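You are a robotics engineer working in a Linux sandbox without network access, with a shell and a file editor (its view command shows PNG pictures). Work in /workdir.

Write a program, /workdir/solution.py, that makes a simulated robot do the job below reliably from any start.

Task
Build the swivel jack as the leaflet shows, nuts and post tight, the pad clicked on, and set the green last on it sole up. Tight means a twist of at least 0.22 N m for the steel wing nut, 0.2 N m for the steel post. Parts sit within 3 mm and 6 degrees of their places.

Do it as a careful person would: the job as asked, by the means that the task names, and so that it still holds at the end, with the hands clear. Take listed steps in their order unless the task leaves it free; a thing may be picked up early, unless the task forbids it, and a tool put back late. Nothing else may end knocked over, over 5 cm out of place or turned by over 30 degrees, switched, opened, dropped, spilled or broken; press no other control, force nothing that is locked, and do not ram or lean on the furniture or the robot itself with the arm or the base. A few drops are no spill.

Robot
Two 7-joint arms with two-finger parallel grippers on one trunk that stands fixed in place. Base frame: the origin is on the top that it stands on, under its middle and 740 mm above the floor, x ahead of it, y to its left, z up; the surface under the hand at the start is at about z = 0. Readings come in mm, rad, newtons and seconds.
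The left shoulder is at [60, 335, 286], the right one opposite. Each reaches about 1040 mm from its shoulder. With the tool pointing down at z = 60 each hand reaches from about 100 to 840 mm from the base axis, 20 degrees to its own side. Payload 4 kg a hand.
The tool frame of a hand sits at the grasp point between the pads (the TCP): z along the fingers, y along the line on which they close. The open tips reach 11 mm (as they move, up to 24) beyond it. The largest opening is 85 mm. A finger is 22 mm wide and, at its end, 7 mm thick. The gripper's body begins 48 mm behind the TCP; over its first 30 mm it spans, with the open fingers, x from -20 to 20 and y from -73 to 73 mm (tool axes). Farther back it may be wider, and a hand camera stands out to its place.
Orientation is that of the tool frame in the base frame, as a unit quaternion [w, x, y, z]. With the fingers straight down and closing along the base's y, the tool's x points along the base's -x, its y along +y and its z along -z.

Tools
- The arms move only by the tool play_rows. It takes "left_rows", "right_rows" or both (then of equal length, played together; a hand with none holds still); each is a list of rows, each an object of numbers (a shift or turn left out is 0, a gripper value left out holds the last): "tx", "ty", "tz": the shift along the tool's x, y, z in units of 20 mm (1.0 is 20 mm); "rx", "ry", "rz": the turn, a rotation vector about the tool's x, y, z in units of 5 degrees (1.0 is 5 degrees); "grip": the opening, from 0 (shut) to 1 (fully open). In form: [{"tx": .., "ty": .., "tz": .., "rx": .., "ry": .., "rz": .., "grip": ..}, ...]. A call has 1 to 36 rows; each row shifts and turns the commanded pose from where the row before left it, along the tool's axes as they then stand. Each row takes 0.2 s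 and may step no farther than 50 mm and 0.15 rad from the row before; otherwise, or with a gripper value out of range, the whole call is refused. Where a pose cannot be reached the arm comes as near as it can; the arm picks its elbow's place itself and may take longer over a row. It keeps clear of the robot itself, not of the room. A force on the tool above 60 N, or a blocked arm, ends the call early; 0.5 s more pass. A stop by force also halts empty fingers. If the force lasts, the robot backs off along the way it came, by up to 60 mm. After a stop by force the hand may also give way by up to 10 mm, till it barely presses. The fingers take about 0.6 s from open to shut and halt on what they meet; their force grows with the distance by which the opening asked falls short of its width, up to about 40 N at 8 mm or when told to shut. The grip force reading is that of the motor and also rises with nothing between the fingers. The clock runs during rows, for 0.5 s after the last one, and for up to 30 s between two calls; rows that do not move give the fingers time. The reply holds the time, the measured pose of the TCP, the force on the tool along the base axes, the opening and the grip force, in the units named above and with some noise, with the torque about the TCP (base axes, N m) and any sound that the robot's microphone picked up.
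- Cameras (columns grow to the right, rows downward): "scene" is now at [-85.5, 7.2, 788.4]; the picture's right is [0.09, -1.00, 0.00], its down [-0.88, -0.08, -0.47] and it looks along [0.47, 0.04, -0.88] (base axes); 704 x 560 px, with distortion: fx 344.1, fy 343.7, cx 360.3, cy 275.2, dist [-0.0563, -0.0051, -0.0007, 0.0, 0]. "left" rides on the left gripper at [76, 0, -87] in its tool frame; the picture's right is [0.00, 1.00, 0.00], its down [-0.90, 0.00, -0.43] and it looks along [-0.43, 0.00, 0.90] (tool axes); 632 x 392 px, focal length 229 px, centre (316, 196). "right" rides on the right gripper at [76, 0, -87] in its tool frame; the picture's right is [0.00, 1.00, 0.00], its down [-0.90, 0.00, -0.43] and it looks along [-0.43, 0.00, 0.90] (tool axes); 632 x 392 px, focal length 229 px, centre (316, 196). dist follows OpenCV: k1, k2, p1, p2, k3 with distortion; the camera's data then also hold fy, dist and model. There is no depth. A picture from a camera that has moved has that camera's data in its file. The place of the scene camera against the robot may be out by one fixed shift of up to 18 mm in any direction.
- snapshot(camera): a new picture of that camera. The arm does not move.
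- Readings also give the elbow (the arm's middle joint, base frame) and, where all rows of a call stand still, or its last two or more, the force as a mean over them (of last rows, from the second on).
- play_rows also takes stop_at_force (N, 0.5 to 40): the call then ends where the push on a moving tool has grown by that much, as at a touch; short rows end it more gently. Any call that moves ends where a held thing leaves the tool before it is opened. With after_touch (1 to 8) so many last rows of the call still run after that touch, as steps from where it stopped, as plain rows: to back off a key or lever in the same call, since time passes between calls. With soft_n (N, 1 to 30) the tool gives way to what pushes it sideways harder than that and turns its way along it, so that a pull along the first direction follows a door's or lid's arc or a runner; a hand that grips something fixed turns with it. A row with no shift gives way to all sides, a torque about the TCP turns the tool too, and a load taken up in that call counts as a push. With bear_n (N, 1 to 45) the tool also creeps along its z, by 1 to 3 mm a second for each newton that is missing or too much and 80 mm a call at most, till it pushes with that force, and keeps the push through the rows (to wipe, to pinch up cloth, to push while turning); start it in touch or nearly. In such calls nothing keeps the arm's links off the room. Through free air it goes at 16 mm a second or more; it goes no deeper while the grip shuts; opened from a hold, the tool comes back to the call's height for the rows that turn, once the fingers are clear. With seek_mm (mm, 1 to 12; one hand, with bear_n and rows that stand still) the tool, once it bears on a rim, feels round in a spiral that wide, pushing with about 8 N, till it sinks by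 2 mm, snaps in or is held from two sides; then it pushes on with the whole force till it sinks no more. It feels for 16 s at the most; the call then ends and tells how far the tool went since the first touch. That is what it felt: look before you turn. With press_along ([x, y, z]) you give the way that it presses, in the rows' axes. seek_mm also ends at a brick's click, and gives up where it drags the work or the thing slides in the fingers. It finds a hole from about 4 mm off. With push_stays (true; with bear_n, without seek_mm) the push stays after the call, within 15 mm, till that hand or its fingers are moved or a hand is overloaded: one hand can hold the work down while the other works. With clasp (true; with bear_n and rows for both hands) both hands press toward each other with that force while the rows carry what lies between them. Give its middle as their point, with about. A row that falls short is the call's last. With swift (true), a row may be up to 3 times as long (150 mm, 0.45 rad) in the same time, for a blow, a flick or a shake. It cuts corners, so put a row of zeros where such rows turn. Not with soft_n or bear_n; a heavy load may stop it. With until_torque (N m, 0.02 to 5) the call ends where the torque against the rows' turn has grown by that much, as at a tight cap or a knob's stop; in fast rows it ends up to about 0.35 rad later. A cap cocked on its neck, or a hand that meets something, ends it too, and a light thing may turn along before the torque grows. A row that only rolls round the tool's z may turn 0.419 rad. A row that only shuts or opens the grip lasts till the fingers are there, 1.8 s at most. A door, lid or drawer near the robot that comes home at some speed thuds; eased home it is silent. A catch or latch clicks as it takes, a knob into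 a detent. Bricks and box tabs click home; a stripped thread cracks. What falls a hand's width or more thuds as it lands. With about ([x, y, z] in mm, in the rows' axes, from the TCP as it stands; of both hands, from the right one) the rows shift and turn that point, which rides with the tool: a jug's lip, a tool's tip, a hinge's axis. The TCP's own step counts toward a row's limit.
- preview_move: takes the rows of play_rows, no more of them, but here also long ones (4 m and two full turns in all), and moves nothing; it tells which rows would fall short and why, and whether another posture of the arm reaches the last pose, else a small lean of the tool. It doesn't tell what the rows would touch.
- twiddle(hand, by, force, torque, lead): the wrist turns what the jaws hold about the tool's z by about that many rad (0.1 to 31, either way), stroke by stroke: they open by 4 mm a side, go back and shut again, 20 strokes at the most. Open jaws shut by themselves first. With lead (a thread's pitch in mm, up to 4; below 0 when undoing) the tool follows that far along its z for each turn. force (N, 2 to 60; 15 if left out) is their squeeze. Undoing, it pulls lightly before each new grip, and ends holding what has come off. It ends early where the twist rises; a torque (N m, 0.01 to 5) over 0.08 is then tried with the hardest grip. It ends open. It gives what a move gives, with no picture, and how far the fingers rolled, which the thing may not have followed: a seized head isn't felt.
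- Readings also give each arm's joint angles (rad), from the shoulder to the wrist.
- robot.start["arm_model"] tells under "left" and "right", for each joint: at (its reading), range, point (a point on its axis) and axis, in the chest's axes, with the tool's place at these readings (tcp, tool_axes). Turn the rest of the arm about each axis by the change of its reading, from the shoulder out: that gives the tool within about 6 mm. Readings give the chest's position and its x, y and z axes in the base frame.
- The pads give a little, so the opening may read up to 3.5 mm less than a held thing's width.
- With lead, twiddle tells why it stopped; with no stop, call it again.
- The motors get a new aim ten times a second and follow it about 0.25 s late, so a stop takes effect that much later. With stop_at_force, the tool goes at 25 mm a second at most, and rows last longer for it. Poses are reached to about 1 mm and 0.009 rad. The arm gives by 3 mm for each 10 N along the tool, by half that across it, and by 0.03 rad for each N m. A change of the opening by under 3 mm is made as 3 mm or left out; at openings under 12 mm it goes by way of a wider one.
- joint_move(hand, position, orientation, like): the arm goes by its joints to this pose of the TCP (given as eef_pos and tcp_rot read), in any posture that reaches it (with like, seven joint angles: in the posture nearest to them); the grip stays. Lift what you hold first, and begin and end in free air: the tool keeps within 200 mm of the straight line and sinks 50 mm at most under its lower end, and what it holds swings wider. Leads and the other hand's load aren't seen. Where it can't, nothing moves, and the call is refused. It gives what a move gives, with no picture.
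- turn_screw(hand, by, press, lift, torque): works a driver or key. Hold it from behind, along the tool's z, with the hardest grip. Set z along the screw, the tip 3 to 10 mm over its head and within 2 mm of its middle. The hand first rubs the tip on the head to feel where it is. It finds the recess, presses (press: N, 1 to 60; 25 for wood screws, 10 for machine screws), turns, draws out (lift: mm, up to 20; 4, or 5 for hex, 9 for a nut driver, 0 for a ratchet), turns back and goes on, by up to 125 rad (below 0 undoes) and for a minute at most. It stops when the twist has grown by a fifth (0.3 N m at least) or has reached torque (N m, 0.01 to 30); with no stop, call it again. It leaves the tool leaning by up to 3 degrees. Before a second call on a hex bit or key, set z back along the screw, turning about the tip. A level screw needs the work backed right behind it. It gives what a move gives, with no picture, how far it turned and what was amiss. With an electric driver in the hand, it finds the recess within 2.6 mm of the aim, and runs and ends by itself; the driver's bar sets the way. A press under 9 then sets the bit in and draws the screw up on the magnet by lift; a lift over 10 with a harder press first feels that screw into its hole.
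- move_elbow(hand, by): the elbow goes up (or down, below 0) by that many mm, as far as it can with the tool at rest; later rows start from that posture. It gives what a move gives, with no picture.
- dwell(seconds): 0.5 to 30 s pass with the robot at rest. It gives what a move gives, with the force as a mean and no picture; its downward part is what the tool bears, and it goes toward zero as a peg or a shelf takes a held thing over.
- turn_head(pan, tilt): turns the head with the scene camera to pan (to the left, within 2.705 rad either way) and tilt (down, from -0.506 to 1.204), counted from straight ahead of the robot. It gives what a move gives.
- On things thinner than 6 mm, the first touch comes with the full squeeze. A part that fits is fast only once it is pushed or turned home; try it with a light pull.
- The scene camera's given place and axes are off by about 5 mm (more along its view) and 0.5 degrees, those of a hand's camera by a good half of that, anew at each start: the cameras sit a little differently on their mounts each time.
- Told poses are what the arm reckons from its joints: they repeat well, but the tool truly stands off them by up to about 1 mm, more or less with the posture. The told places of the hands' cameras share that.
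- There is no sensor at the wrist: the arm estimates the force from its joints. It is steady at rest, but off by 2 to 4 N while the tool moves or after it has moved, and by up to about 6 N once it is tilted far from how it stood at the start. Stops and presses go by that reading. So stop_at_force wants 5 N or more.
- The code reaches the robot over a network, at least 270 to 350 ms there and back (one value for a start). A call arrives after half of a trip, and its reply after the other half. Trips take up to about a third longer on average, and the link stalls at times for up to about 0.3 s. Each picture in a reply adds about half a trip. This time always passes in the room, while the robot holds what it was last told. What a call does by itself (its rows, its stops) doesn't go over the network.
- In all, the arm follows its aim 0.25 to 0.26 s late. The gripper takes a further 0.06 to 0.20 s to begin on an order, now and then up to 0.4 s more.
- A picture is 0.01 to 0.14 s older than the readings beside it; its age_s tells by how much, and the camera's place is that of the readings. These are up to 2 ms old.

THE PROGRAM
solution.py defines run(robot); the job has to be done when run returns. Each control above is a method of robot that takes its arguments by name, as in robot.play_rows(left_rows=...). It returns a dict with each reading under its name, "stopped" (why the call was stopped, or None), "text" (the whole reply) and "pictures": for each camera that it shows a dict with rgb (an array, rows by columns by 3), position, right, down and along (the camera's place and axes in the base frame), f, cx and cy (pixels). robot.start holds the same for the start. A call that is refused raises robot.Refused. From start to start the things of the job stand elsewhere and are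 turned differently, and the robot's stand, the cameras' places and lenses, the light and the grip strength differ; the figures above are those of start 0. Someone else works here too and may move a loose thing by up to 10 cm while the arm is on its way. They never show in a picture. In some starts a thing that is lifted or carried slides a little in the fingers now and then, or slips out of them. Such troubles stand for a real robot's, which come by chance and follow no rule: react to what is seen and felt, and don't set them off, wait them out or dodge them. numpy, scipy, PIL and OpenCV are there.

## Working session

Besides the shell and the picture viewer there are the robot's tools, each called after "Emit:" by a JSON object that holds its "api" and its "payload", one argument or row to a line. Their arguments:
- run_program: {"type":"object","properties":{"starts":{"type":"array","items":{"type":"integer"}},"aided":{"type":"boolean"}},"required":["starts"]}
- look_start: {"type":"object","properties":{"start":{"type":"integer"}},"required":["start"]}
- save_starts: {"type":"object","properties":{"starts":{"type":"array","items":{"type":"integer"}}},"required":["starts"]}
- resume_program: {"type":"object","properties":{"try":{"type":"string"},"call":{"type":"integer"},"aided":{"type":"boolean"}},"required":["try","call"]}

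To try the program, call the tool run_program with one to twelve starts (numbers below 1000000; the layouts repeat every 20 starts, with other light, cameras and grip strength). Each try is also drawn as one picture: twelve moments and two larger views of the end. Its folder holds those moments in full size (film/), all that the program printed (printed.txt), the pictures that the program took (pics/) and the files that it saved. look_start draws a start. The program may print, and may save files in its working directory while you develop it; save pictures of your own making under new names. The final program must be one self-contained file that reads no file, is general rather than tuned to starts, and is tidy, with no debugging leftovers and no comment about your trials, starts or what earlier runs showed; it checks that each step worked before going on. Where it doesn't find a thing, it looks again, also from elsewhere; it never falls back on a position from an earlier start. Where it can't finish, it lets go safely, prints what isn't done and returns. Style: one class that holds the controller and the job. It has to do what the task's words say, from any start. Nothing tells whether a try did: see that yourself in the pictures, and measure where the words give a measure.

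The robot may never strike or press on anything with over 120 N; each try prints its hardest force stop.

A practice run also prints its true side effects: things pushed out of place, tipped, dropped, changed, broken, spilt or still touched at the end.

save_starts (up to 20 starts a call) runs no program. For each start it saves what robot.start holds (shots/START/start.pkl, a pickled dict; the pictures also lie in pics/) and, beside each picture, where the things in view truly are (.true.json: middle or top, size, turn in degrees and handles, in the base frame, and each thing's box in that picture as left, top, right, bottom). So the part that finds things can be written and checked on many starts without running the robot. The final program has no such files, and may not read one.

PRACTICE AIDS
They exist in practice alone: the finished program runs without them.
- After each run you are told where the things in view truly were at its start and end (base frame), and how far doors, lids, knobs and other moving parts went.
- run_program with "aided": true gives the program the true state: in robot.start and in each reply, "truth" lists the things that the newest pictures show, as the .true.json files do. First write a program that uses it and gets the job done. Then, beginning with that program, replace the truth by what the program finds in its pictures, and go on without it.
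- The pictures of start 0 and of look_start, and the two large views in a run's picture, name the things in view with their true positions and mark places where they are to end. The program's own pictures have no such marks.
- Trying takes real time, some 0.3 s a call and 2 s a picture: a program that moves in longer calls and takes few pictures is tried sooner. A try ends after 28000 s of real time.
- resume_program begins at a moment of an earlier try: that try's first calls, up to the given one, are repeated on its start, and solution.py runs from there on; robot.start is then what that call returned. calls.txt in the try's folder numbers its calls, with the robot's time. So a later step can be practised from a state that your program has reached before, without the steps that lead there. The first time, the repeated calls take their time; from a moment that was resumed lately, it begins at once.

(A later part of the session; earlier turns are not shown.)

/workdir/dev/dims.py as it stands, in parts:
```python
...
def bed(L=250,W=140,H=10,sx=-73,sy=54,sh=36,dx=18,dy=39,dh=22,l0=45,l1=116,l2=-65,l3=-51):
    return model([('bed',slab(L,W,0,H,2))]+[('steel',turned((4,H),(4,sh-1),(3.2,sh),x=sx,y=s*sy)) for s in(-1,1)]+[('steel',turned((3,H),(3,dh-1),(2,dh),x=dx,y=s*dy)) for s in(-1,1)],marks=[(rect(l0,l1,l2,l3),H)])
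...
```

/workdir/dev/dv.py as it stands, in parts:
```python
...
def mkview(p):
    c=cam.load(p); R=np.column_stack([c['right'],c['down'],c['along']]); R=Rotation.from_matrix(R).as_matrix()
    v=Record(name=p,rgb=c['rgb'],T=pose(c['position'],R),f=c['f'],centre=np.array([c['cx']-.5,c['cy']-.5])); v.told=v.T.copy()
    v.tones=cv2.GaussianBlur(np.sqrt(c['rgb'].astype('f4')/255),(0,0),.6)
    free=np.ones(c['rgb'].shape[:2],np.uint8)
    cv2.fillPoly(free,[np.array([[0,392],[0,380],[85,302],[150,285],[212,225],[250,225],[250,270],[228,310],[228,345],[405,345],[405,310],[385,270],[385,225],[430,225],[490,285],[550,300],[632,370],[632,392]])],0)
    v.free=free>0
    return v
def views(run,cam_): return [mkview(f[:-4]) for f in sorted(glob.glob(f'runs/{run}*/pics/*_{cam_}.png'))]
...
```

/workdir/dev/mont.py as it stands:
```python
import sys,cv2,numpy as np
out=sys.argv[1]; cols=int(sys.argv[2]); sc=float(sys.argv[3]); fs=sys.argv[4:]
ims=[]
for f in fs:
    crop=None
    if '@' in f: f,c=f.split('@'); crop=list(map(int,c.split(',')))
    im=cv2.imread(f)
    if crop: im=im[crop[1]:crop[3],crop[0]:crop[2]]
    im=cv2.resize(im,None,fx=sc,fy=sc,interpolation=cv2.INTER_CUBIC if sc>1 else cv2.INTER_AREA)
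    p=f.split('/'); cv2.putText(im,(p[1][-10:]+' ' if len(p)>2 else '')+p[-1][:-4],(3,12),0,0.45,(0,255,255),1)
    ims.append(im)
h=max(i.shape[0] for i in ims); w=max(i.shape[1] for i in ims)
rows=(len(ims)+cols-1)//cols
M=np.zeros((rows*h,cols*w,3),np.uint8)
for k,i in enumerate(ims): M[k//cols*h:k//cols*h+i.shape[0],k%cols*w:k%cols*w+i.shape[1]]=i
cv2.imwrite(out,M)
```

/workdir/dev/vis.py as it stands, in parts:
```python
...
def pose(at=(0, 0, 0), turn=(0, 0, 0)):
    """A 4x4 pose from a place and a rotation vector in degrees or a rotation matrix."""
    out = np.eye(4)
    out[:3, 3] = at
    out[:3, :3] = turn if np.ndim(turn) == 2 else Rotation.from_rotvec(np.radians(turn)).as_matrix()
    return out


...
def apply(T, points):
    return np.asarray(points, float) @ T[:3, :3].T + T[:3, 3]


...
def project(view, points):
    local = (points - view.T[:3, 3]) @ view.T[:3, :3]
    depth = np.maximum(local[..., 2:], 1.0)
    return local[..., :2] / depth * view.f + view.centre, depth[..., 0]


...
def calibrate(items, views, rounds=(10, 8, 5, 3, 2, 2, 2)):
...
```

Emit:
{"api": "run_program", "payload": {
  "starts": [1,2,3,4,5,7,8,11],
  "aided": true
}}

```text
start 1: the program ran to its end; ended at 117 s after 28 calls; force stops 0; side effects: none; picture: runs/009_start1/film.png
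truly, at the start (base frame, mm): spindle foot middle [253.0, 408.0, 40.0], turned -90.0 degrees; steel washer middle [223.0, 585.0, 22.0], turned -90.0 degrees; steel washer middle [273.0, 585.0, 22.0], turned -90.0 degrees; index block middle [191.0, 535.0, 25.0], turned 109.0 degrees; brass bearing ring middle [189.0, -191.0, 16.0], turned 155.0 degrees; swivel arm middle [415.0, 213.0, 63.0], turned 93.0 degrees; black collar middle [171.0, -39.0, 16.0], turned -178.0 degrees; brass last pin middle [438.0, 23.0, 33.0], turned -90.0 degrees; red index pin middle [384.0, -153.0, 21.0], turned 61.0 degrees; long toe sleeve middle [404.0, -23.0, 41.0], turned 28.0 degrees; yellow spacer middle [253.0, -52.0, 17.0], turned -32.0 degrees; yellow spacer middle [20.0, 110.0, 5.0], turned -37.0 degrees; toe saddle middle [416.0, -83.0, 23.0], turned 39.0 degrees; green last middle [469.0, 516.0, 66.0], turned -14.0 degrees; steel wing nut middle [288.0, -167.0, 21.0], turned 27.0 degrees; steel wing nut middle [309.0, -3.0, 21.0], turned -1.0 degrees
truly, at the end (base frame, mm): spindle foot middle [253.0, 408.0, 40.0], turned -90.0 degrees; steel washer middle [223.0, 585.0, 22.0], turned -90.0 degrees; steel washer middle [273.0, 585.0, 22.0], turned -90.0 degrees; index block middle [191.0, 535.0, 25.0], turned 109.0 degrees; brass bearing ring middle [189.0, -191.0, 16.0], turned 155.0 degrees; swivel arm middle [415.0, 213.0, 63.0], turned 93.0 degrees; black collar middle [171.0, -39.0, 16.0], turned -178.0 degrees; brass last pin middle [438.0, 23.0, 33.0], turned -90.0 degrees; red index pin middle [384.0, -153.0, 21.0], turned 61.0 degrees; long toe sleeve middle [404.0, -23.0, 41.0], turned 28.0 degrees; yellow spacer middle [253.0, -52.0, 17.0], turned -32.0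 degrees; yellow spacer middle [20.0, 110.0, 5.0], turned -37.0 degrees; toe saddle middle [416.0, -83.0, 23.0], turned 39.0 degrees; green last middle [469.0, 516.0, 66.0], turned -14.0 degrees; steel wing nut middle [288.0, -167.0, 21.0], turned 27.0 degrees; steel wing nut middle [309.0, -3.0, 21.0], turned -1.0 degrees

start 2: the program ran to its end; ended at 121 s after 28 calls; force stops 0; side effects: none; picture: runs/009_start2/film.png
truly, at the start (base frame, mm): spindle foot middle [303.0, 308.0, 40.0], turned -90.0 degrees; steel washer middle [273.0, 485.0, 22.0], turned -90.0 degrees; steel washer middle [323.0, 485.0, 22.0], turned -90.0 degrees; index block middle [353.0, 411.0, 25.0], turned 78.0 degrees; brass bearing ring middle [140.0, -190.0, 4.0], turned 14.0 degrees; swivel arm middle [414.0, 97.0, 63.0], turned -88.0 degrees; black collar middle [366.0, -189.0, 16.0], turned 121.0 degrees; brass last pin middle [488.0, -77.0, 33.0], turned -90.0 degrees; red index pin middle [492.0, -191.0, 21.0], turned -62.0 degrees; long toe sleeve middle [481.0, -36.0, 41.0], turned 68.0 degrees; yellow spacer middle [167.0, 37.0, 5.0], turned -38.0 degrees; yellow spacer middle [211.0, -114.0, 12.0], turned -67.0 degrees; toe saddle middle [432.0, -296.0, 23.0], turned -80.0 degrees; green last middle [459.0, 377.0, 66.0], turned -90.0 degrees; steel wing nut middle [326.0, -71.0, 20.0], turned 73.0 degrees; steel wing nut middle [283.0, -163.0, 20.0], turned 56.0 degrees
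truly, at the end (base frame, mm): spindle foot middle [303.0, 308.0, 40.0], turned -90.0 degrees; steel washer middle [273.0, 485.0, 22.0], turned -90.0 degrees; steel washer middle [323.0, 485.0, 22.0], turned -90.0 degrees; index block middle [353.0, 411.0, 25.0], turned 78.0 degrees; brass bearing ring middle [140.0, -190.0, 4.0], turned 14.0 degrees; swivel arm middle [414.0, 97.0, 63.0], turned -88.0 degrees; black collar middle [366.0, -189.0, 16.0], turned 121.0 degrees; brass last pin middle [488.0, -77.0, 33.0], turned -90.0 degrees; red index pin middle [492.0, -191.0, 21.0], turned -62.0 degrees; long toe sleeve middle [481.0, -36.0, 41.0], turned 68.0 degrees; yellow spacer middle [167.0, 37.0, 5.0], turned -38.0 degrees; yellow spacer middle [211.0, -114.0, 12.0], turned -67.0 degrees; toe saddle middle [432.0, -296.0, 23.0], turned -80.0 degrees; green last middle [459.0, 377.0, 66.0], turned -90.0 degrees; steel wing nut middle [326.0, -71.0, 20.0], turned 73.0 degrees; steel wing nut middle [283.0, -163.0, 20.0], turned 56.0 degrees

start 3: the program ran to its end; ended at 121 s after 28 calls; force stops 0; side effects: none; picture: runs/009_start3/film.png
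truly, at the start (base frame, mm): spindle foot middle [303.0, 308.0, 40.0], turned -90.0 degrees; steel washer middle [273.0, 485.0, 22.0], turned -90.0 degrees; steel washer middle [323.0, 485.0, 22.0], turned -90.0 degrees; index block middle [203.0, 499.0, 22.0], turned -42.0 degrees; brass bearing ring middle [125.0, -200.0, 4.0], turned -74.0 degrees; swivel arm middle [433.0, 155.0, 63.0], turned 77.0 degrees; black collar middle [384.0, -256.0, 16.0], turned 90.0 degrees; brass last pin middle [488.0, -77.0, 33.0], turned -90.0 degrees; red index pin middle [519.0, -160.0, 21.0], turned 169.0 degrees; long toe sleeve middle [472.0, -351.0, 10.0], turned 176.0 degrees; yellow spacer middle [387.0, -183.0, 17.0], turned 138.0 degrees; yellow spacer middle [112.0, 39.0, 5.0], turned -146.0 degrees; toe saddle middle [502.0, -245.0, 23.0], turned -29.0 degrees; green last middle [502.0, 475.0, 66.0], turned -54.0 degrees; steel wing nut middle [230.0, -98.0, 21.0], turned 16.0 degrees; steel wing nut middle [238.0, -157.0, 21.0], turned 98.0 degrees
truly, at the end (base frame, mm): spindle foot middle [303.0, 308.0, 40.0], turned -90.0 degrees; steel washer middle [273.0, 485.0, 22.0], turned -90.0 degrees; steel washer middle [323.0, 485.0, 22.0], turned -90.0 degrees; index block middle [203.0, 499.0, 22.0], turned -42.0 degrees; brass bearing ring middle [125.0, -200.0, 4.0], turned -74.0 degrees; swivel arm middle [433.0, 155.0, 63.0], turned 77.0 degrees; black collar middle [384.0, -256.0, 16.0], turned 90.0 degrees; brass last pin middle [488.0, -77.0, 33.0], turned -90.0 degrees; red index pin middle [519.0, -160.0, 21.0], turned 169.0 degrees; long toe sleeve middle [472.0, -351.0, 10.0], turned 176.0 degrees; yellow spacer middle [387.0, -183.0, 17.0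], turned 138.0 degrees; yellow spacer middle [112.0, 39.0, 5.0], turned -146.0 degrees; toe saddle middle [502.0, -245.0, 23.0], turned -29.0 degrees; green last middle [502.0, 475.0, 66.0], turned -54.0 degrees; steel wing nut middle [230.0, -98.0, 21.0], turned 16.0 degrees; steel wing nut middle [238.0, -157.0, 21.0], turned 98.0 degrees

start 4: the program ran to its end; ended at 117 s after 28 calls; force stops 0; side effects: none; picture: runs/009_start4/film.png
truly, at the start (base frame, mm): spindle foot middle [253.0, 358.0, 40.0], turned -90.0 degrees; steel washer middle [273.0, 535.0, 22.0], turned -90.0 degrees; index block middle [185.0, 457.0, 25.0], turned 72.0 degrees; brass bearing ring middle [73.0, -210.0, 4.0], turned -42.0 degrees; swivel arm middle [416.0, 91.0, 63.0], turned 121.0 degrees; black collar middle [273.0, -222.0, 16.0], turned -90.0 degrees; brass last pin middle [438.0, -27.0, 33.0], turned -90.0 degrees; red index pin middle [483.0, -160.0, 15.0], turned 86.0 degrees; long toe sleeve middle [530.0, -80.0, 10.0], turned -91.0 degrees; yellow spacer middle [130.0, -112.0, 5.0], turned 125.0 degrees; yellow spacer middle [157.0, -28.0, 11.0], turned -140.0 degrees; toe saddle middle [348.0, -81.0, 23.0], turned -138.0 degrees; green last middle [409.0, 427.0, 66.0], turned -90.0 degrees; steel wing nut middle [228.0, -29.0, 20.0], turned -39.0 degrees; steel wing nut middle [274.0, -86.0, 20.0], turned 166.0 degrees; steel post middle [338.0, -144.0, 26.0], turned 89.0 degrees
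truly, at the end (base frame, mm): spindle foot middle [253.0, 358.0, 40.0], turned -90.0 degrees; steel washer middle [223.0, 535.0, 22.0], turned -90.0 degrees; steel washer middle [273.0, 535.0, 22.0], turned -90.0 degrees; index block middle [185.0, 457.0, 25.0], turned 72.0 degrees; brass bearing ring middle [73.0, -210.0, 4.0], turned -42.0 degrees; swivel arm middle [416.0, 91.0, 63.0], turned 121.0 degrees; black collar middle [273.0, -222.0, 16.0], turned -90.0 degrees; brass last pin middle [438.0, -27.0, 33.0], turned -90.0 degrees; red index pin middle [483.0, -160.0, 15.0], turned 86.0 degrees; long toe sleeve middle [530.0, -80.0, 10.0], turned -91.0 degrees; yellow spacer middle [130.0, -112.0, 5.0], turned 125.0 degrees; yellow spacer middle [157.0, -28.0, 11.0], turned -140.0 degrees; toe saddle middle [348.0, -81.0, 23.0], turned -138.0 degrees; green last middle [409.0, 427.0, 66.0], turned -90.0 degrees; steel wing nut middle [228.0, -29.0, 20.0], turned -39.0 degrees; steel wing nut middle [274.0, -86.0, 20.0], turned 166.0 degrees

start 5: the program ran to its end; ended at 117 s after 28 calls; force stops 0; side effects: none; picture: runs/009_start5/film.png
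truly, at the start (base frame, mm): spindle foot middle [253.0, 358.0, 40.0], turned -90.0 degrees; steel washer middle [273.0, 535.0, 22.0], turned -90.0 degrees; index block middle [202.0, 483.0, 25.0], turned -77.0 degrees; brass bearing ring middle [223.0, -224.0, 16.0], turned -76.0 degrees; swivel arm middle [412.0, 219.0, 63.0], turned -71.0 degrees; black collar middle [128.0, -82.0, 4.0], turned -153.0 degrees; brass last pin middle [438.0, -27.0, 33.0], turned -90.0 degrees; red index pin middle [395.0, 27.0, 21.0], turned 122.0 degrees; long toe sleeve middle [407.0, 80.0, 41.0], turned -92.0 degrees; yellow spacer middle [292.0, -224.0, 17.0], turned -34.0 degrees; yellow spacer middle [251.0, -4.0, 17.0], turned 40.0 degrees; toe saddle middle [441.0, -272.0, 16.0], turned -171.0 degrees; green last middle [406.0, 499.0, 66.0], turned 100.0 degrees; steel wing nut middle [132.0, 22.0, 9.0], turned 178.0 degrees; steel wing nut middle [206.0, -60.0, 21.0], turned 149.0 degrees; steel post middle [117.0, 73.0, 14.0], turned 159.0 degrees
truly, at the end (base frame, mm): spindle foot middle [253.0, 358.0, 40.0], turned -90.0 degrees; steel washer middle [223.0, 535.0, 22.0], turned -90.0 degrees; steel washer middle [273.0, 535.0, 22.0], turned -90.0 degrees; index block middle [202.0, 483.0, 25.0], turned -77.0 degrees; brass bearing ring middle [223.0, -224.0, 16.0], turned -76.0 degrees; swivel arm middle [412.0, 219.0, 63.0], turned -71.0 degrees; black collar middle [128.0, -82.0, 4.0], turned -153.0 degrees; brass last pin middle [438.0, -27.0, 33.0], turned -90.0 degrees; red index pin middle [395.0, 27.0, 21.0], turned 122.0 degrees; long toe sleeve middle [407.0, 80.0, 41.0], turned -92.0 degrees; yellow spacer middle [292.0, -224.0, 17.0], turned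 -34.0 degrees; yellow spacer middle [251.0, -4.0, 17.0], turned 40.0 degrees; toe saddle middle [441.0, -272.0, 16.0], turned -171.0 degrees; green last middle [406.0, 499.0, 66.0], turned 100.0 degrees; steel wing nut middle [132.0, 22.0, 9.0], turned 178.0 degrees; steel wing nut middle [206.0, -60.0, 21.0], turned 149.0 degrees

start 7: the program ran to its end; ended at 121 s after 28 calls; force stops 0; side effects: none; picture: runs/009_start7/film.png
truly, at the start (base frame, mm): spindle foot middle [303.0, 308.0, 40.0], turned -90.0 degrees; steel washer middle [273.0, 485.0, 22.0], turned -90.0 degrees; steel washer middle [323.0, 485.0, 22.0], turned -90.0 degrees; index block middle [294.0, 551.0, 20.0], turned -111.0 degrees; brass bearing ring middle [219.0, -253.0, 16.0], turned -170.0 degrees; swivel arm middle [472.0, 150.0, 63.0], turned -97.0 degrees; black collar middle [339.0, -246.0, 16.0], turned 148.0 degrees; brass last pin middle [488.0, -77.0, 33.0], turned -90.0 degrees; red index pin middle [415.0, 4.0, 21.0], turned 166.0 degrees; long toe sleeve middle [430.0, -115.0, 41.0], turned -136.0 degrees; yellow spacer middle [344.0, -39.0, 17.0], turned -4.0 degrees; yellow spacer middle [204.0, -63.0, 5.0], turned -145.0 degrees; toe saddle middle [486.0, -265.0, 23.0], turned -35.0 degrees; green last middle [424.0, 480.0, 66.0], turned 93.0 degrees; steel wing nut middle [156.0, -126.0, 8.0], turned -112.0 degrees; steel wing nut middle [265.0, -58.0, 20.0], turned 36.0 degrees
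truly, at the end (base frame, mm): spindle foot middle [303.0, 308.0, 40.0], turned -90.0 degrees; steel washer middle [273.0, 485.0, 22.0], turned -90.0 degrees; steel washer middle [323.0, 485.0, 22.0], turned -90.0 degrees; index block middle [294.0, 551.0, 20.0], turned -111.0 degrees; brass bearing ring middle [219.0, -253.0, 16.0], turned -170.0 degrees; swivel arm middle [472.0, 150.0, 63.0], turned -97.0 degrees; black collar middle [339.0, -246.0, 16.0], turned 148.0 degrees; brass last pin middle [488.0, -77.0, 33.0], turned -90.0 degrees; red index pin middle [415.0, 4.0, 21.0], turned 166.0 degrees; long toe sleeve middle [430.0, -115.0, 41.0], turned -136.0 degrees; yellow spacer middle [344.0, -39.0, 17.0], turned -4.0 degrees; yellow spacer middle [204.0, -63.0, 5.0], turned -145.0 degrees; toe saddle middle [486.0, -265.0, 23.0], turned -35.0 degrees; green last middle [424.0, 480.0, 66.0], turned 93.0 degrees; steel wing nut middle [156.0, -126.0, 8.0], turned -112.0 degrees; steel wing nut middle [265.0, -58.0, 20.0], turned 36.0 degrees

start 8: the program ran to its end; ended at 121 s after 28 calls; force stops 0; side effects: none; picture: runs/009_start8/film.png
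truly, at the start (base frame, mm): spindle foot middle [253.0, 308.0, 40.0], turned -90.0 degrees; steel washer middle [273.0, 485.0, 22.0], turned -90.0 degrees; index block middle [176.0, 440.0, 25.0], turned 102.0 degrees; brass bearing ring middle [15.0, -203.0, 4.0], turned 137.0 degrees; swivel arm middle [420.0, 179.0, 63.0], turned 116.0 degrees; black collar middle [158.0, -75.0, 11.0], turned -78.0 degrees; brass last pin middle [438.0, -77.0, 33.0], turned -90.0 degrees; red index pin middle [371.0, 24.0, 21.0], turned -78.0 degrees; long toe sleeve middle [420.0, -290.0, 41.0], turned -41.0 degrees; yellow spacer middle [254.0, -301.0, 17.0], turned -91.0 degrees; yellow spacer middle [294.0, -176.0, 17.0], turned 151.0 degrees; toe saddle middle [473.0, -221.0, 23.0], turned 16.0 degrees; green last middle [453.0, 507.0, 66.0], turned 62.0 degrees; steel wing nut middle [123.0, -11.0, 9.0], turned 61.0 degrees; steel wing nut middle [185.0, -150.0, 21.0], turned -175.0 degrees; steel post middle [304.0, -57.0, 26.0], turned 77.0 degrees
truly, at the end (base frame, mm): spindle foot middle [253.0, 308.0, 40.0], turned -90.0 degrees; steel washer middle [223.0, 485.0, 22.0], turned -90.0 degrees; steel washer middle [273.0, 485.0, 22.0], turned -90.0 degrees; index block middle [176.0, 440.0, 25.0], turned 102.0 degrees; brass bearing ring middle [15.0, -203.0, 4.0], turned 137.0 degrees; swivel arm middle [420.0, 179.0, 63.0], turned 116.0 degrees; black collar middle [158.0, -75.0, 11.0], turned -78.0 degrees; brass last pin middle [438.0, -77.0, 33.0], turned -90.0 degrees; red index pin middle [371.0, 24.0, 21.0], turned -78.0 degrees; long toe sleeve middle [420.0, -290.0, 41.0], turned -41.0 degrees; yellow spacer middle [254.0, -301.0, 17.0], turned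 -91.0 degrees; yellow spacer middle [294.0, -176.0, 17.0], turned 151.0 degrees; toe saddle middle [473.0, -221.0, 23.0], turned 16.0 degrees; green last middle [453.0, 507.0, 66.0], turned 62.0 degrees; steel wing nut middle [123.0, -11.0, 9.0], turned 61.0 degrees; steel wing nut middle [185.0, -150.0, 21.0], turned -175.0 degrees

start 11: the program ran to its end; ended at 114 s after 28 calls; force stops 0; side effects: none; picture: runs/009_start11/film.png
truly, at the start (base frame, mm): spindle foot middle [253.0, 408.0, 40.0], turned -90.0 degrees; steel washer middle [223.0, 585.0, 22.0], turned -90.0 degrees; steel washer middle [273.0, 585.0, 22.0], turned -90.0 degrees; brass bearing ring middle [207.0, -194.0, 16.0], turned 108.0 degrees; swivel arm middle [421.0, 134.0, 63.0], turned 107.0 degrees; black collar middle [252.0, -128.0, 16.0], turned -101.0 degrees; brass last pin middle [438.0, 23.0, 33.0], turned -90.0 degrees; red index pin middle [454.0, -164.0, 21.0], turned -12.0 degrees; long toe sleeve middle [402.0, -6.0, 41.0], turned -30.0 degrees; yellow spacer middle [303.0, -77.0, 17.0], turned 126.0 degrees; yellow spacer middle [169.0, -22.0, 17.0], turned -103.0 degrees; toe saddle middle [439.0, -229.0, 16.0], turned 125.0 degrees; green last middle [475.0, 531.0, 66.0], turned 2.0 degrees; steel wing nut middle [210.0, 35.0, 21.0], turned 135.0 degrees; steel wing nut middle [239.0, -13.0, 21.0], turned 2.0 degrees; steel post middle [146.0, 41.0, 14.0], turned 146.0 degrees
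truly, at the end (base frame, mm): spindle foot middle [253.0, 408.0, 40.0], turned -90.0 degrees; steel washer middle [223.0, 585.0, 22.0], turned -90.0 degrees; steel washer middle [273.0, 585.0, 22.0], turned -90.0 degrees; index block middle [169.0, 567.0, 25.0], turned 18.0 degrees; brass bearing ring middle [207.0, -194.0, 16.0], turned 108.0 degrees; swivel arm middle [421.0, 134.0, 63.0], turned 107.0 degrees; black collar middle [252.0, -128.0, 16.0], turned -101.0 degrees; brass last pin middle [438.0, 23.0, 33.0], turned -90.0 degrees; red index pin middle [454.0, -164.0, 21.0], turned -12.0 degrees; long toe sleeve middle [402.0, -6.0, 41.0], turned -30.0 degrees; yellow spacer middle [303.0, -77.0, 17.0], turned 126.0 degrees; yellow spacer middle [169.0, -22.0, 17.0], turned -103.0 degrees; toe saddle middle [439.0, -229.0, 16.0], turned 125.0 degrees; green last middle [475.0, 531.0, 66.0], turned 2.0 degrees; steel wing nut middle [210.0, 35.0, 21.0], turned 135.0 degrees; steel wing nut middle [239.0, -13.0, 21.0], turned 2.0 degrees
```

```bash
cd /workdir; ls -la --time-style=full-iso runs/009_start*/film.png | awk '{print $7,$9}'; ls runs/009_start4/pics | grep png | tr '\n' ' '; cat runs/009_start*/printed.txt | head; cat runs/009_start4/calls.txt | tr '\n' ';'; rm -f view/a.png; python3 dev/mont.py view/a.png 3 1 $(ls runs/009_start4/pics/*.png | grep -v 000_ | grep -v scene | head -12)
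```

```text
00:00:00.000000000 runs/009_start1/film.png
00:00:00.000000000 runs/009_start11/film.png
00:00:00.000000000 runs/009_start2/film.png
00:00:00.000000000 runs/009_start3/film.png
00:00:00.000000000 runs/009_start4/film.png
00:00:00.000000000 runs/009_start5/film.png
00:00:00.000000000 runs/009_start7/film.png
00:00:00.000000000 runs/009_start8/film.png
000_left.png 000_right.png 000_scene.png 002_right.png 005_right.png 007_right.png 010_left.png 012_left.png 015_right.png 018_right.png 021_right.png 024_right.png 029_left.png 032_left.png 035_left.png 038_left.png 039_scene.png 1 2.3 s joint_move;2 2.6 s snapshot;3 5.0 s joint_move;4 5.3 s snapshot;5 7.5 s joint_move;6 7.8 s snapshot;7 11.0 s joint_move;8 11.3 s snapshot;9 14.0 s joint_move;10 14.3 s snapshot;11 20.5 s joint_move;12 20.9 s snapshot;13 26.5 s joint_move;14 26.8 s snapshot;15 41.1 s joint_move;16 41.4 s snapshot;17 56.4 s joint_move;18 56.7 s snapshot;19 71.5 s joint_move;20 87.8 s joint_move;21 88.1 s snapshot;22 102.9 s joint_move;23 103.2 s snapshot;24 108.8 s joint_move;25 109.1 s snapshot;26 115.9 s joint_move;27 116.2 s snapshot;28 116.6 s snapshot;
```

View /workdir/view/a.png

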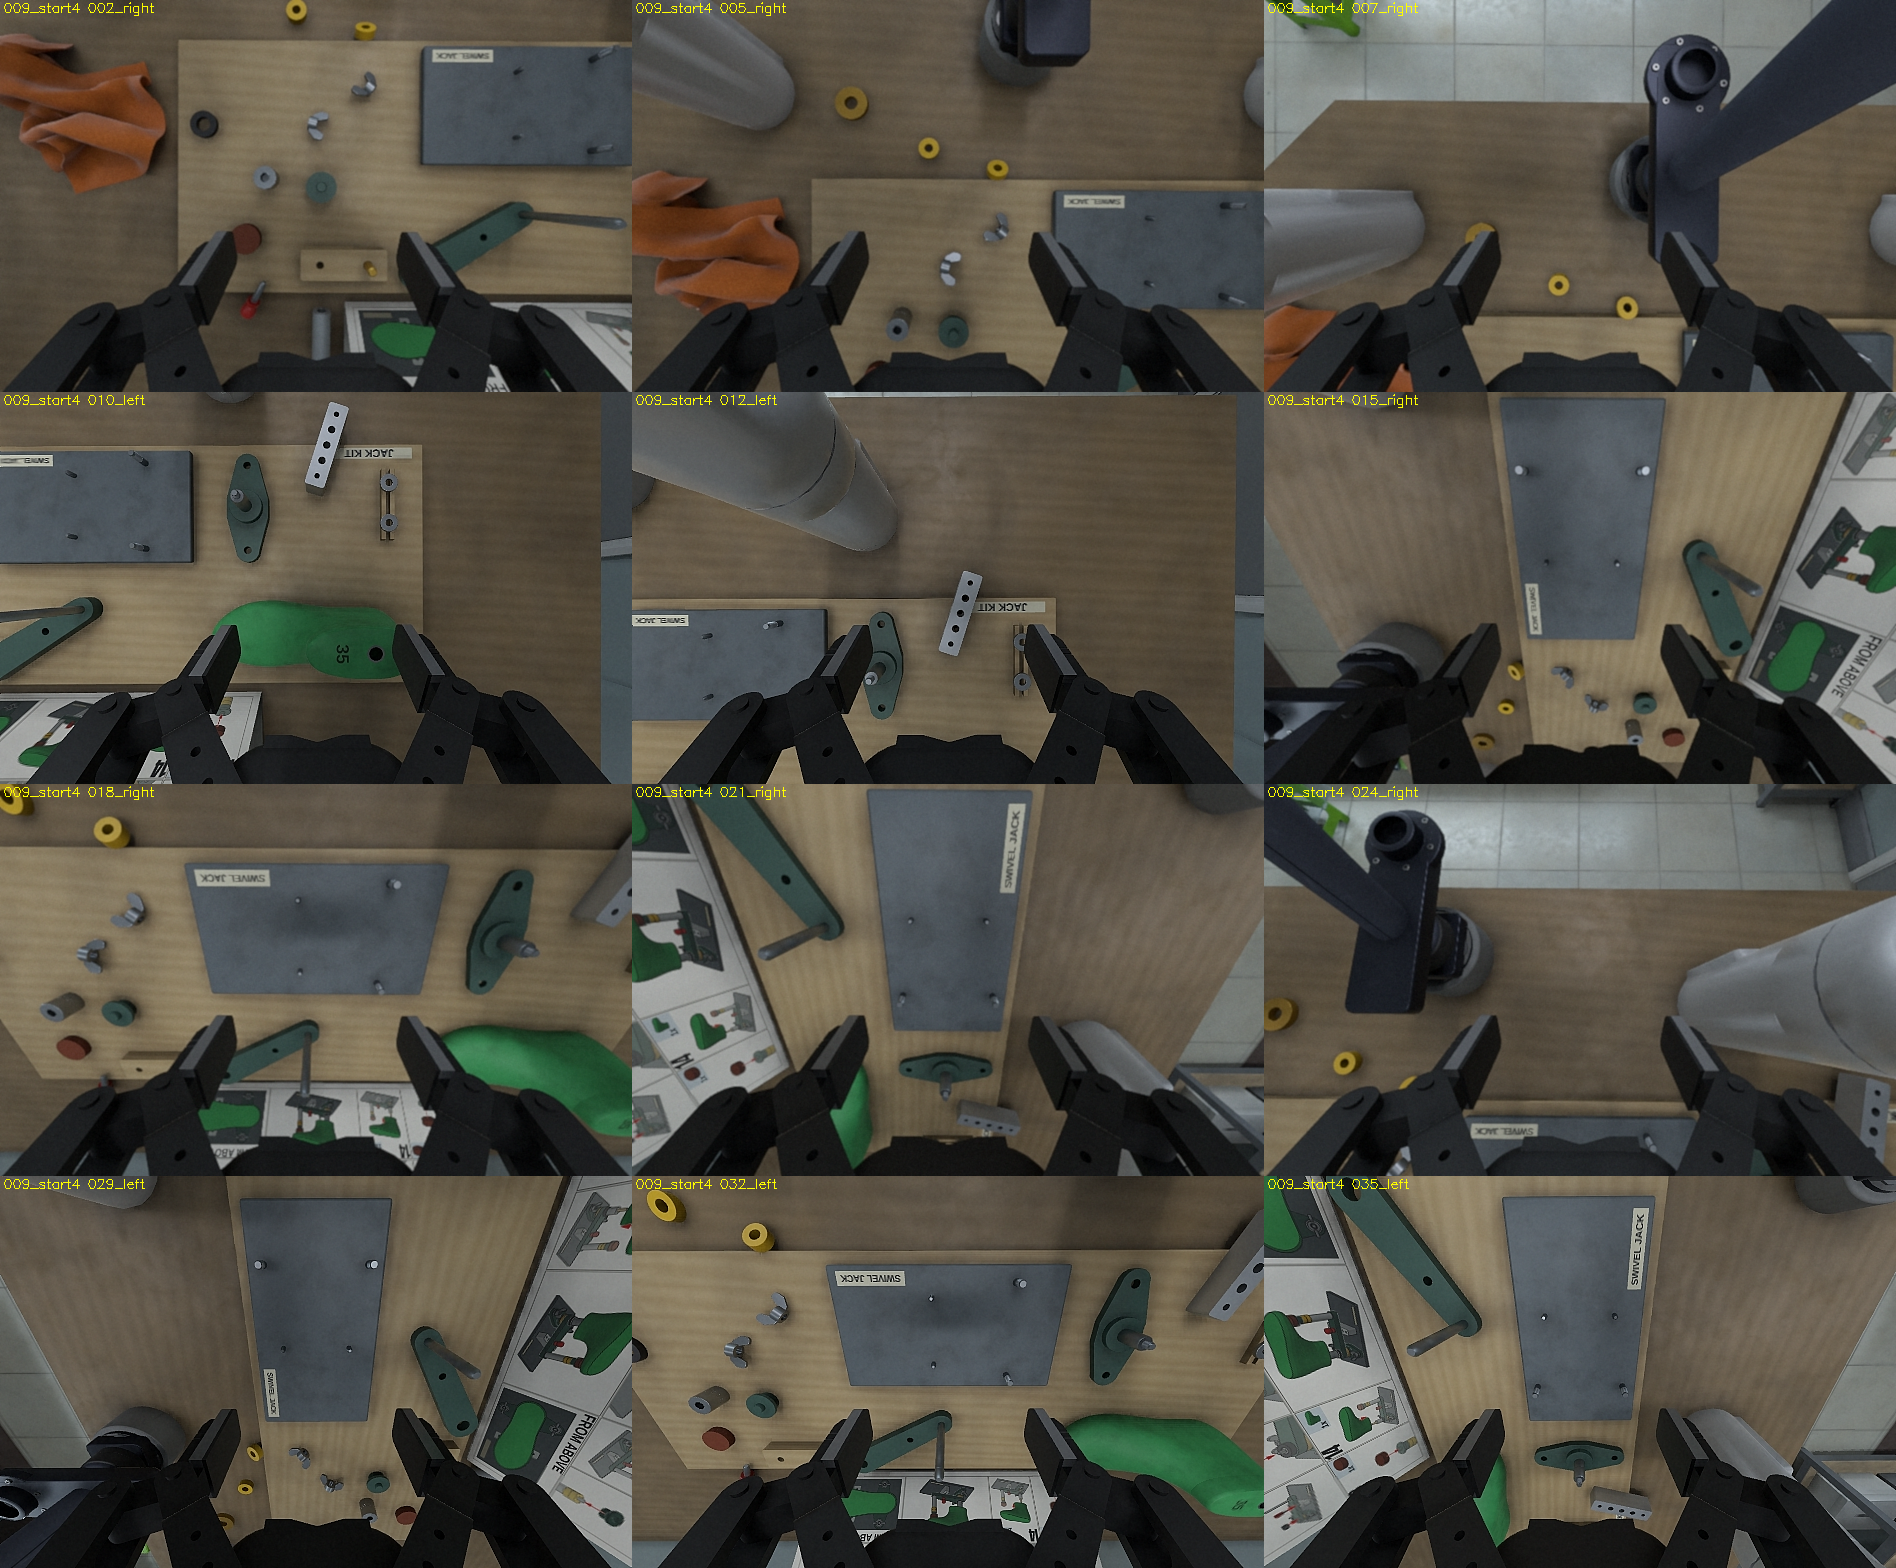

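```bash
cd /workdir; cat > dev/col.py <<'EOF'
import sys;sys.path.append('dev')
from dims2 import *
def truth(n):
    T={}
    for f in glob.glob(f'shots/{n%20}/pics/*.true.json'):
        for x in json.load(open(f))['things']: T[(x['name'],tuple(x['centre']))]=x
    return list(T.values())
BED=bed(sx=-70,sy=53,dy=38,l3=-50.5)
def load(run,n):
    tr=truth(n); p=[t for t in tr if t['name']=='brass last pin'][0]['centre']; out={}
    for h in('left','right'):
        V=views(f'{run}_start{n}/'[:-1]+'/../'+f'{run}_start{n}',h) if 0 else [mkview(f[:-4]) for f in sorted(glob.glob(f'runs/{run}_start{n}/pics/*_{h}.png'))]
        it=[[BED,pose((p[0]-186.7,p[1]+189.8,12),(0,0,-90))]]
        m,e=calibrate(it,V[-4:-1]); 
        for v in V: v.T=v.told@m
        out[h]=V; out[h+'m']=m; out['bed']=it[0][1]; print(n,h,rv(m),round(e,2),rv(it[0][1]))
    return out,tr
if __name__=='__main__':
    S={}
    for n in (1,2,3,4,5,7,8,11):
        o,tr=load('009',n); pickle.dump((o['leftm'],o['rightm'],o['bed']),open(f'dev/cal{n}.pkl','wb'))
        pts={'board':[apply(o['bed'],(X,Y,0)) for X in(-135,135,0) for Y in (-40,0,76) if X or Y>70],'bed':[apply(o['bed'],(X,0,10)) for X in(-100,-30,80)],'table':[apply(o['bed'],(X,-200,-12)) for X in(-150,150)]}
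        for t in tr:
            if t['tilt']>5: continue
            off={'brass bearing ring':14,'black collar':12,'yellow spacer':9,'toe saddle':12,'steel post':9,'rubber toe pad':5,'steel washer':7.5,'long toe sleeve':8,'index block':8}.get(t['name'])
            if off: pts.setdefault(t['name'],[]).extend([np.array([t['centre'][0]+s*off*np.cos(np.radians(t['yaw'])),t['centre'][1]+s*off*np.sin(np.radians(t['yaw'])),t['foot_top_z'][1]-6*(t['name']=='toe saddle')]) for s in(-1,1)])
            if t['name']=='green last': pts['last']=[np.array(t['centre'])]
        for h in('left','right'):
            C={}
            for k,P in pts.items():
                c=[]
                for v in o[h][1:]:
                    px,d=project(v,np.array(P)); u=px.round().astype(int)
                    for (x,y),dd in zip(u,d):
                        if 0<x<631 and 0<y<391 and v.free[y,x] and 50<dd<400: c.append(v.rgb[y,x]+6.)
                if c: c=np.log(c); C[k]=np.median(np.c_[c[:,0]-c[:,1],c[:,2]-c[:,1],c[:,1]],0)
            for k in C: S.setdefault(k,[]).append(C[k]-(C['board'] if k!='board' else 0))
    for k,a in S.items(): a=np.array(a); print('%-20s'%k,len(a),np.median(a,0),a.min(0),a.max(0))
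EOF
python3 dev/col.py; rm -f view/a.png; python3 dev/mont.py view/a.png 3 1 runs/009_start{1,2,3,5,7,8,11}/pics/002_right.png runs/009_start{3,7}/pics/010_left.png
```

```text
1 left [ 8.51  3.51  4.53  0.12 -3.81  7.89] 0.28 [251.3  213.3   12.     0.     0.   -98.94]
1 right [-20.64   2.98  -2.55   0.33   7.05 -14.03] 0.27 [250.79 213.79  12.     0.     0.   -74.35]
2 left [ 1.17 -3.32  1.6  -0.11 -0.88  2.13] 0.27 [301.21 112.22  12.    -0.    -0.   -92.37]
2 right [ 1.32 -1.1   2.7  -0.17 -1.76  4.09] 0.31 [300.84 112.4   12.    -0.    -0.   -94.49]
3 left [ 2.85  3.88 -2.53 -0.07 -1.55  2.44] 0.26 [300.21 113.24  12.    -0.     0.   -92.46]
3 right [-10.54   0.54  -0.13   0.19   2.69  -5.91] 0.24 [301.87 113.51  12.     0.     0.   -83.71]
4 left [ 7.6   0.85 -4.97  0.19 -3.11  7.16] 0.21 [251.5  162.95  12.    -0.     0.   -97.53]
4 right [ 2.23 -0.22  0.48 -0.12 -1.78  3.12] 0.29 [251.91 162.93  12.    -0.     0.   -93.66]
5 left [-6.5   0.91  6.18  0.22  1.21 -3.06] 0.23 [251.11 162.73  12.     0.     0.   -86.68]
5 right [ 6.37  0.6   2.56  0.07 -3.12  6.45] 0.23 [250.55 163.57  12.     0.     0.   -97.  ]
7 left [-4.16 -0.14 -3.03 -0.01  1.59 -2.38] 0.26 [300.59 113.36  12.    -0.     0.   -87.12]
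7 right [ 1.59 -0.69 -6.22  0.   -1.4   2.18] 0.25 [300.46 113.78  12.    -0.     0.   -92.34]
8 left [-6.26  2.67  1.22 -0.1   2.5  -4.91] 0.28 [250.83 112.21  12.    -0.    -0.   -84.21]
8 right [-1.21  1.28 -3.64  0.4  -0.19  0.15] 0.22 [251.02 112.54  12.    -0.     0.   -90.1 ]
11 left [ 5.01 -2.86 -4.48  0.02 -2.05  3.65] 0.26 [251.18 212.74  12.     0.    -0.   -94.03]
11 right [-1.18 -0.79 -4.07 -0.04 -0.06  0.45] 0.24 [251.32 212.72  12.    -0.    -0.   -90.38]
board                16 [ 0.11 -0.2   4.95] [-0.02 -0.25  4.62] [ 0.16 -0.06  5.11]
bed                  16 [-0.18  0.26 -0.23] [-0.2   0.17 -0.29] [-0.11  0.28 -0.11]
table                16 [ 0.01  0.01 -0.37] [-0.11 -0.09 -0.76] [ 0.09  0.19 -0.1 ]
steel washer         10 [-0.   -0.03 -0.09] [-0.04 -0.15 -0.6 ] [0.09 0.1  0.09]
index block          9 [-0.11  0.19 -0.28] [-0.16 -0.11 -0.47] [0.04 0.25 0.12]
black collar         14 [ 0.   0.  -0.3] [-0.12 -0.11 -0.89] [0.08 0.24 0.2 ]
long toe sleeve      10 [-0.09  0.12  0.04] [-0.15 -0.11 -0.85] [0.07 0.25 0.3 ]
yellow spacer        16 [ 0.04 -0.19  0.02] [-0.01 -0.71 -0.59] [ 0.11 -0.01  0.3 ]
toe saddle           12 [ 0.   -0.02 -0.14] [-0.37 -0.04 -0.58] [0.03 0.15 0.24]
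last                 10 [-0.86 -0.29 -0.12] [-0.94 -0.36 -0.49] [-0.73 -0.26  0.05]
brass bearing ring   10 [ 0.07 -0.37 -0.23] [ 0.02 -0.55 -0.55] [ 0.12 -0.01  0.17]
steel post           8 [-0.01  0.01  0.03] [-0.15 -0.02 -0.59] [0.02 0.26 0.3 ]
```

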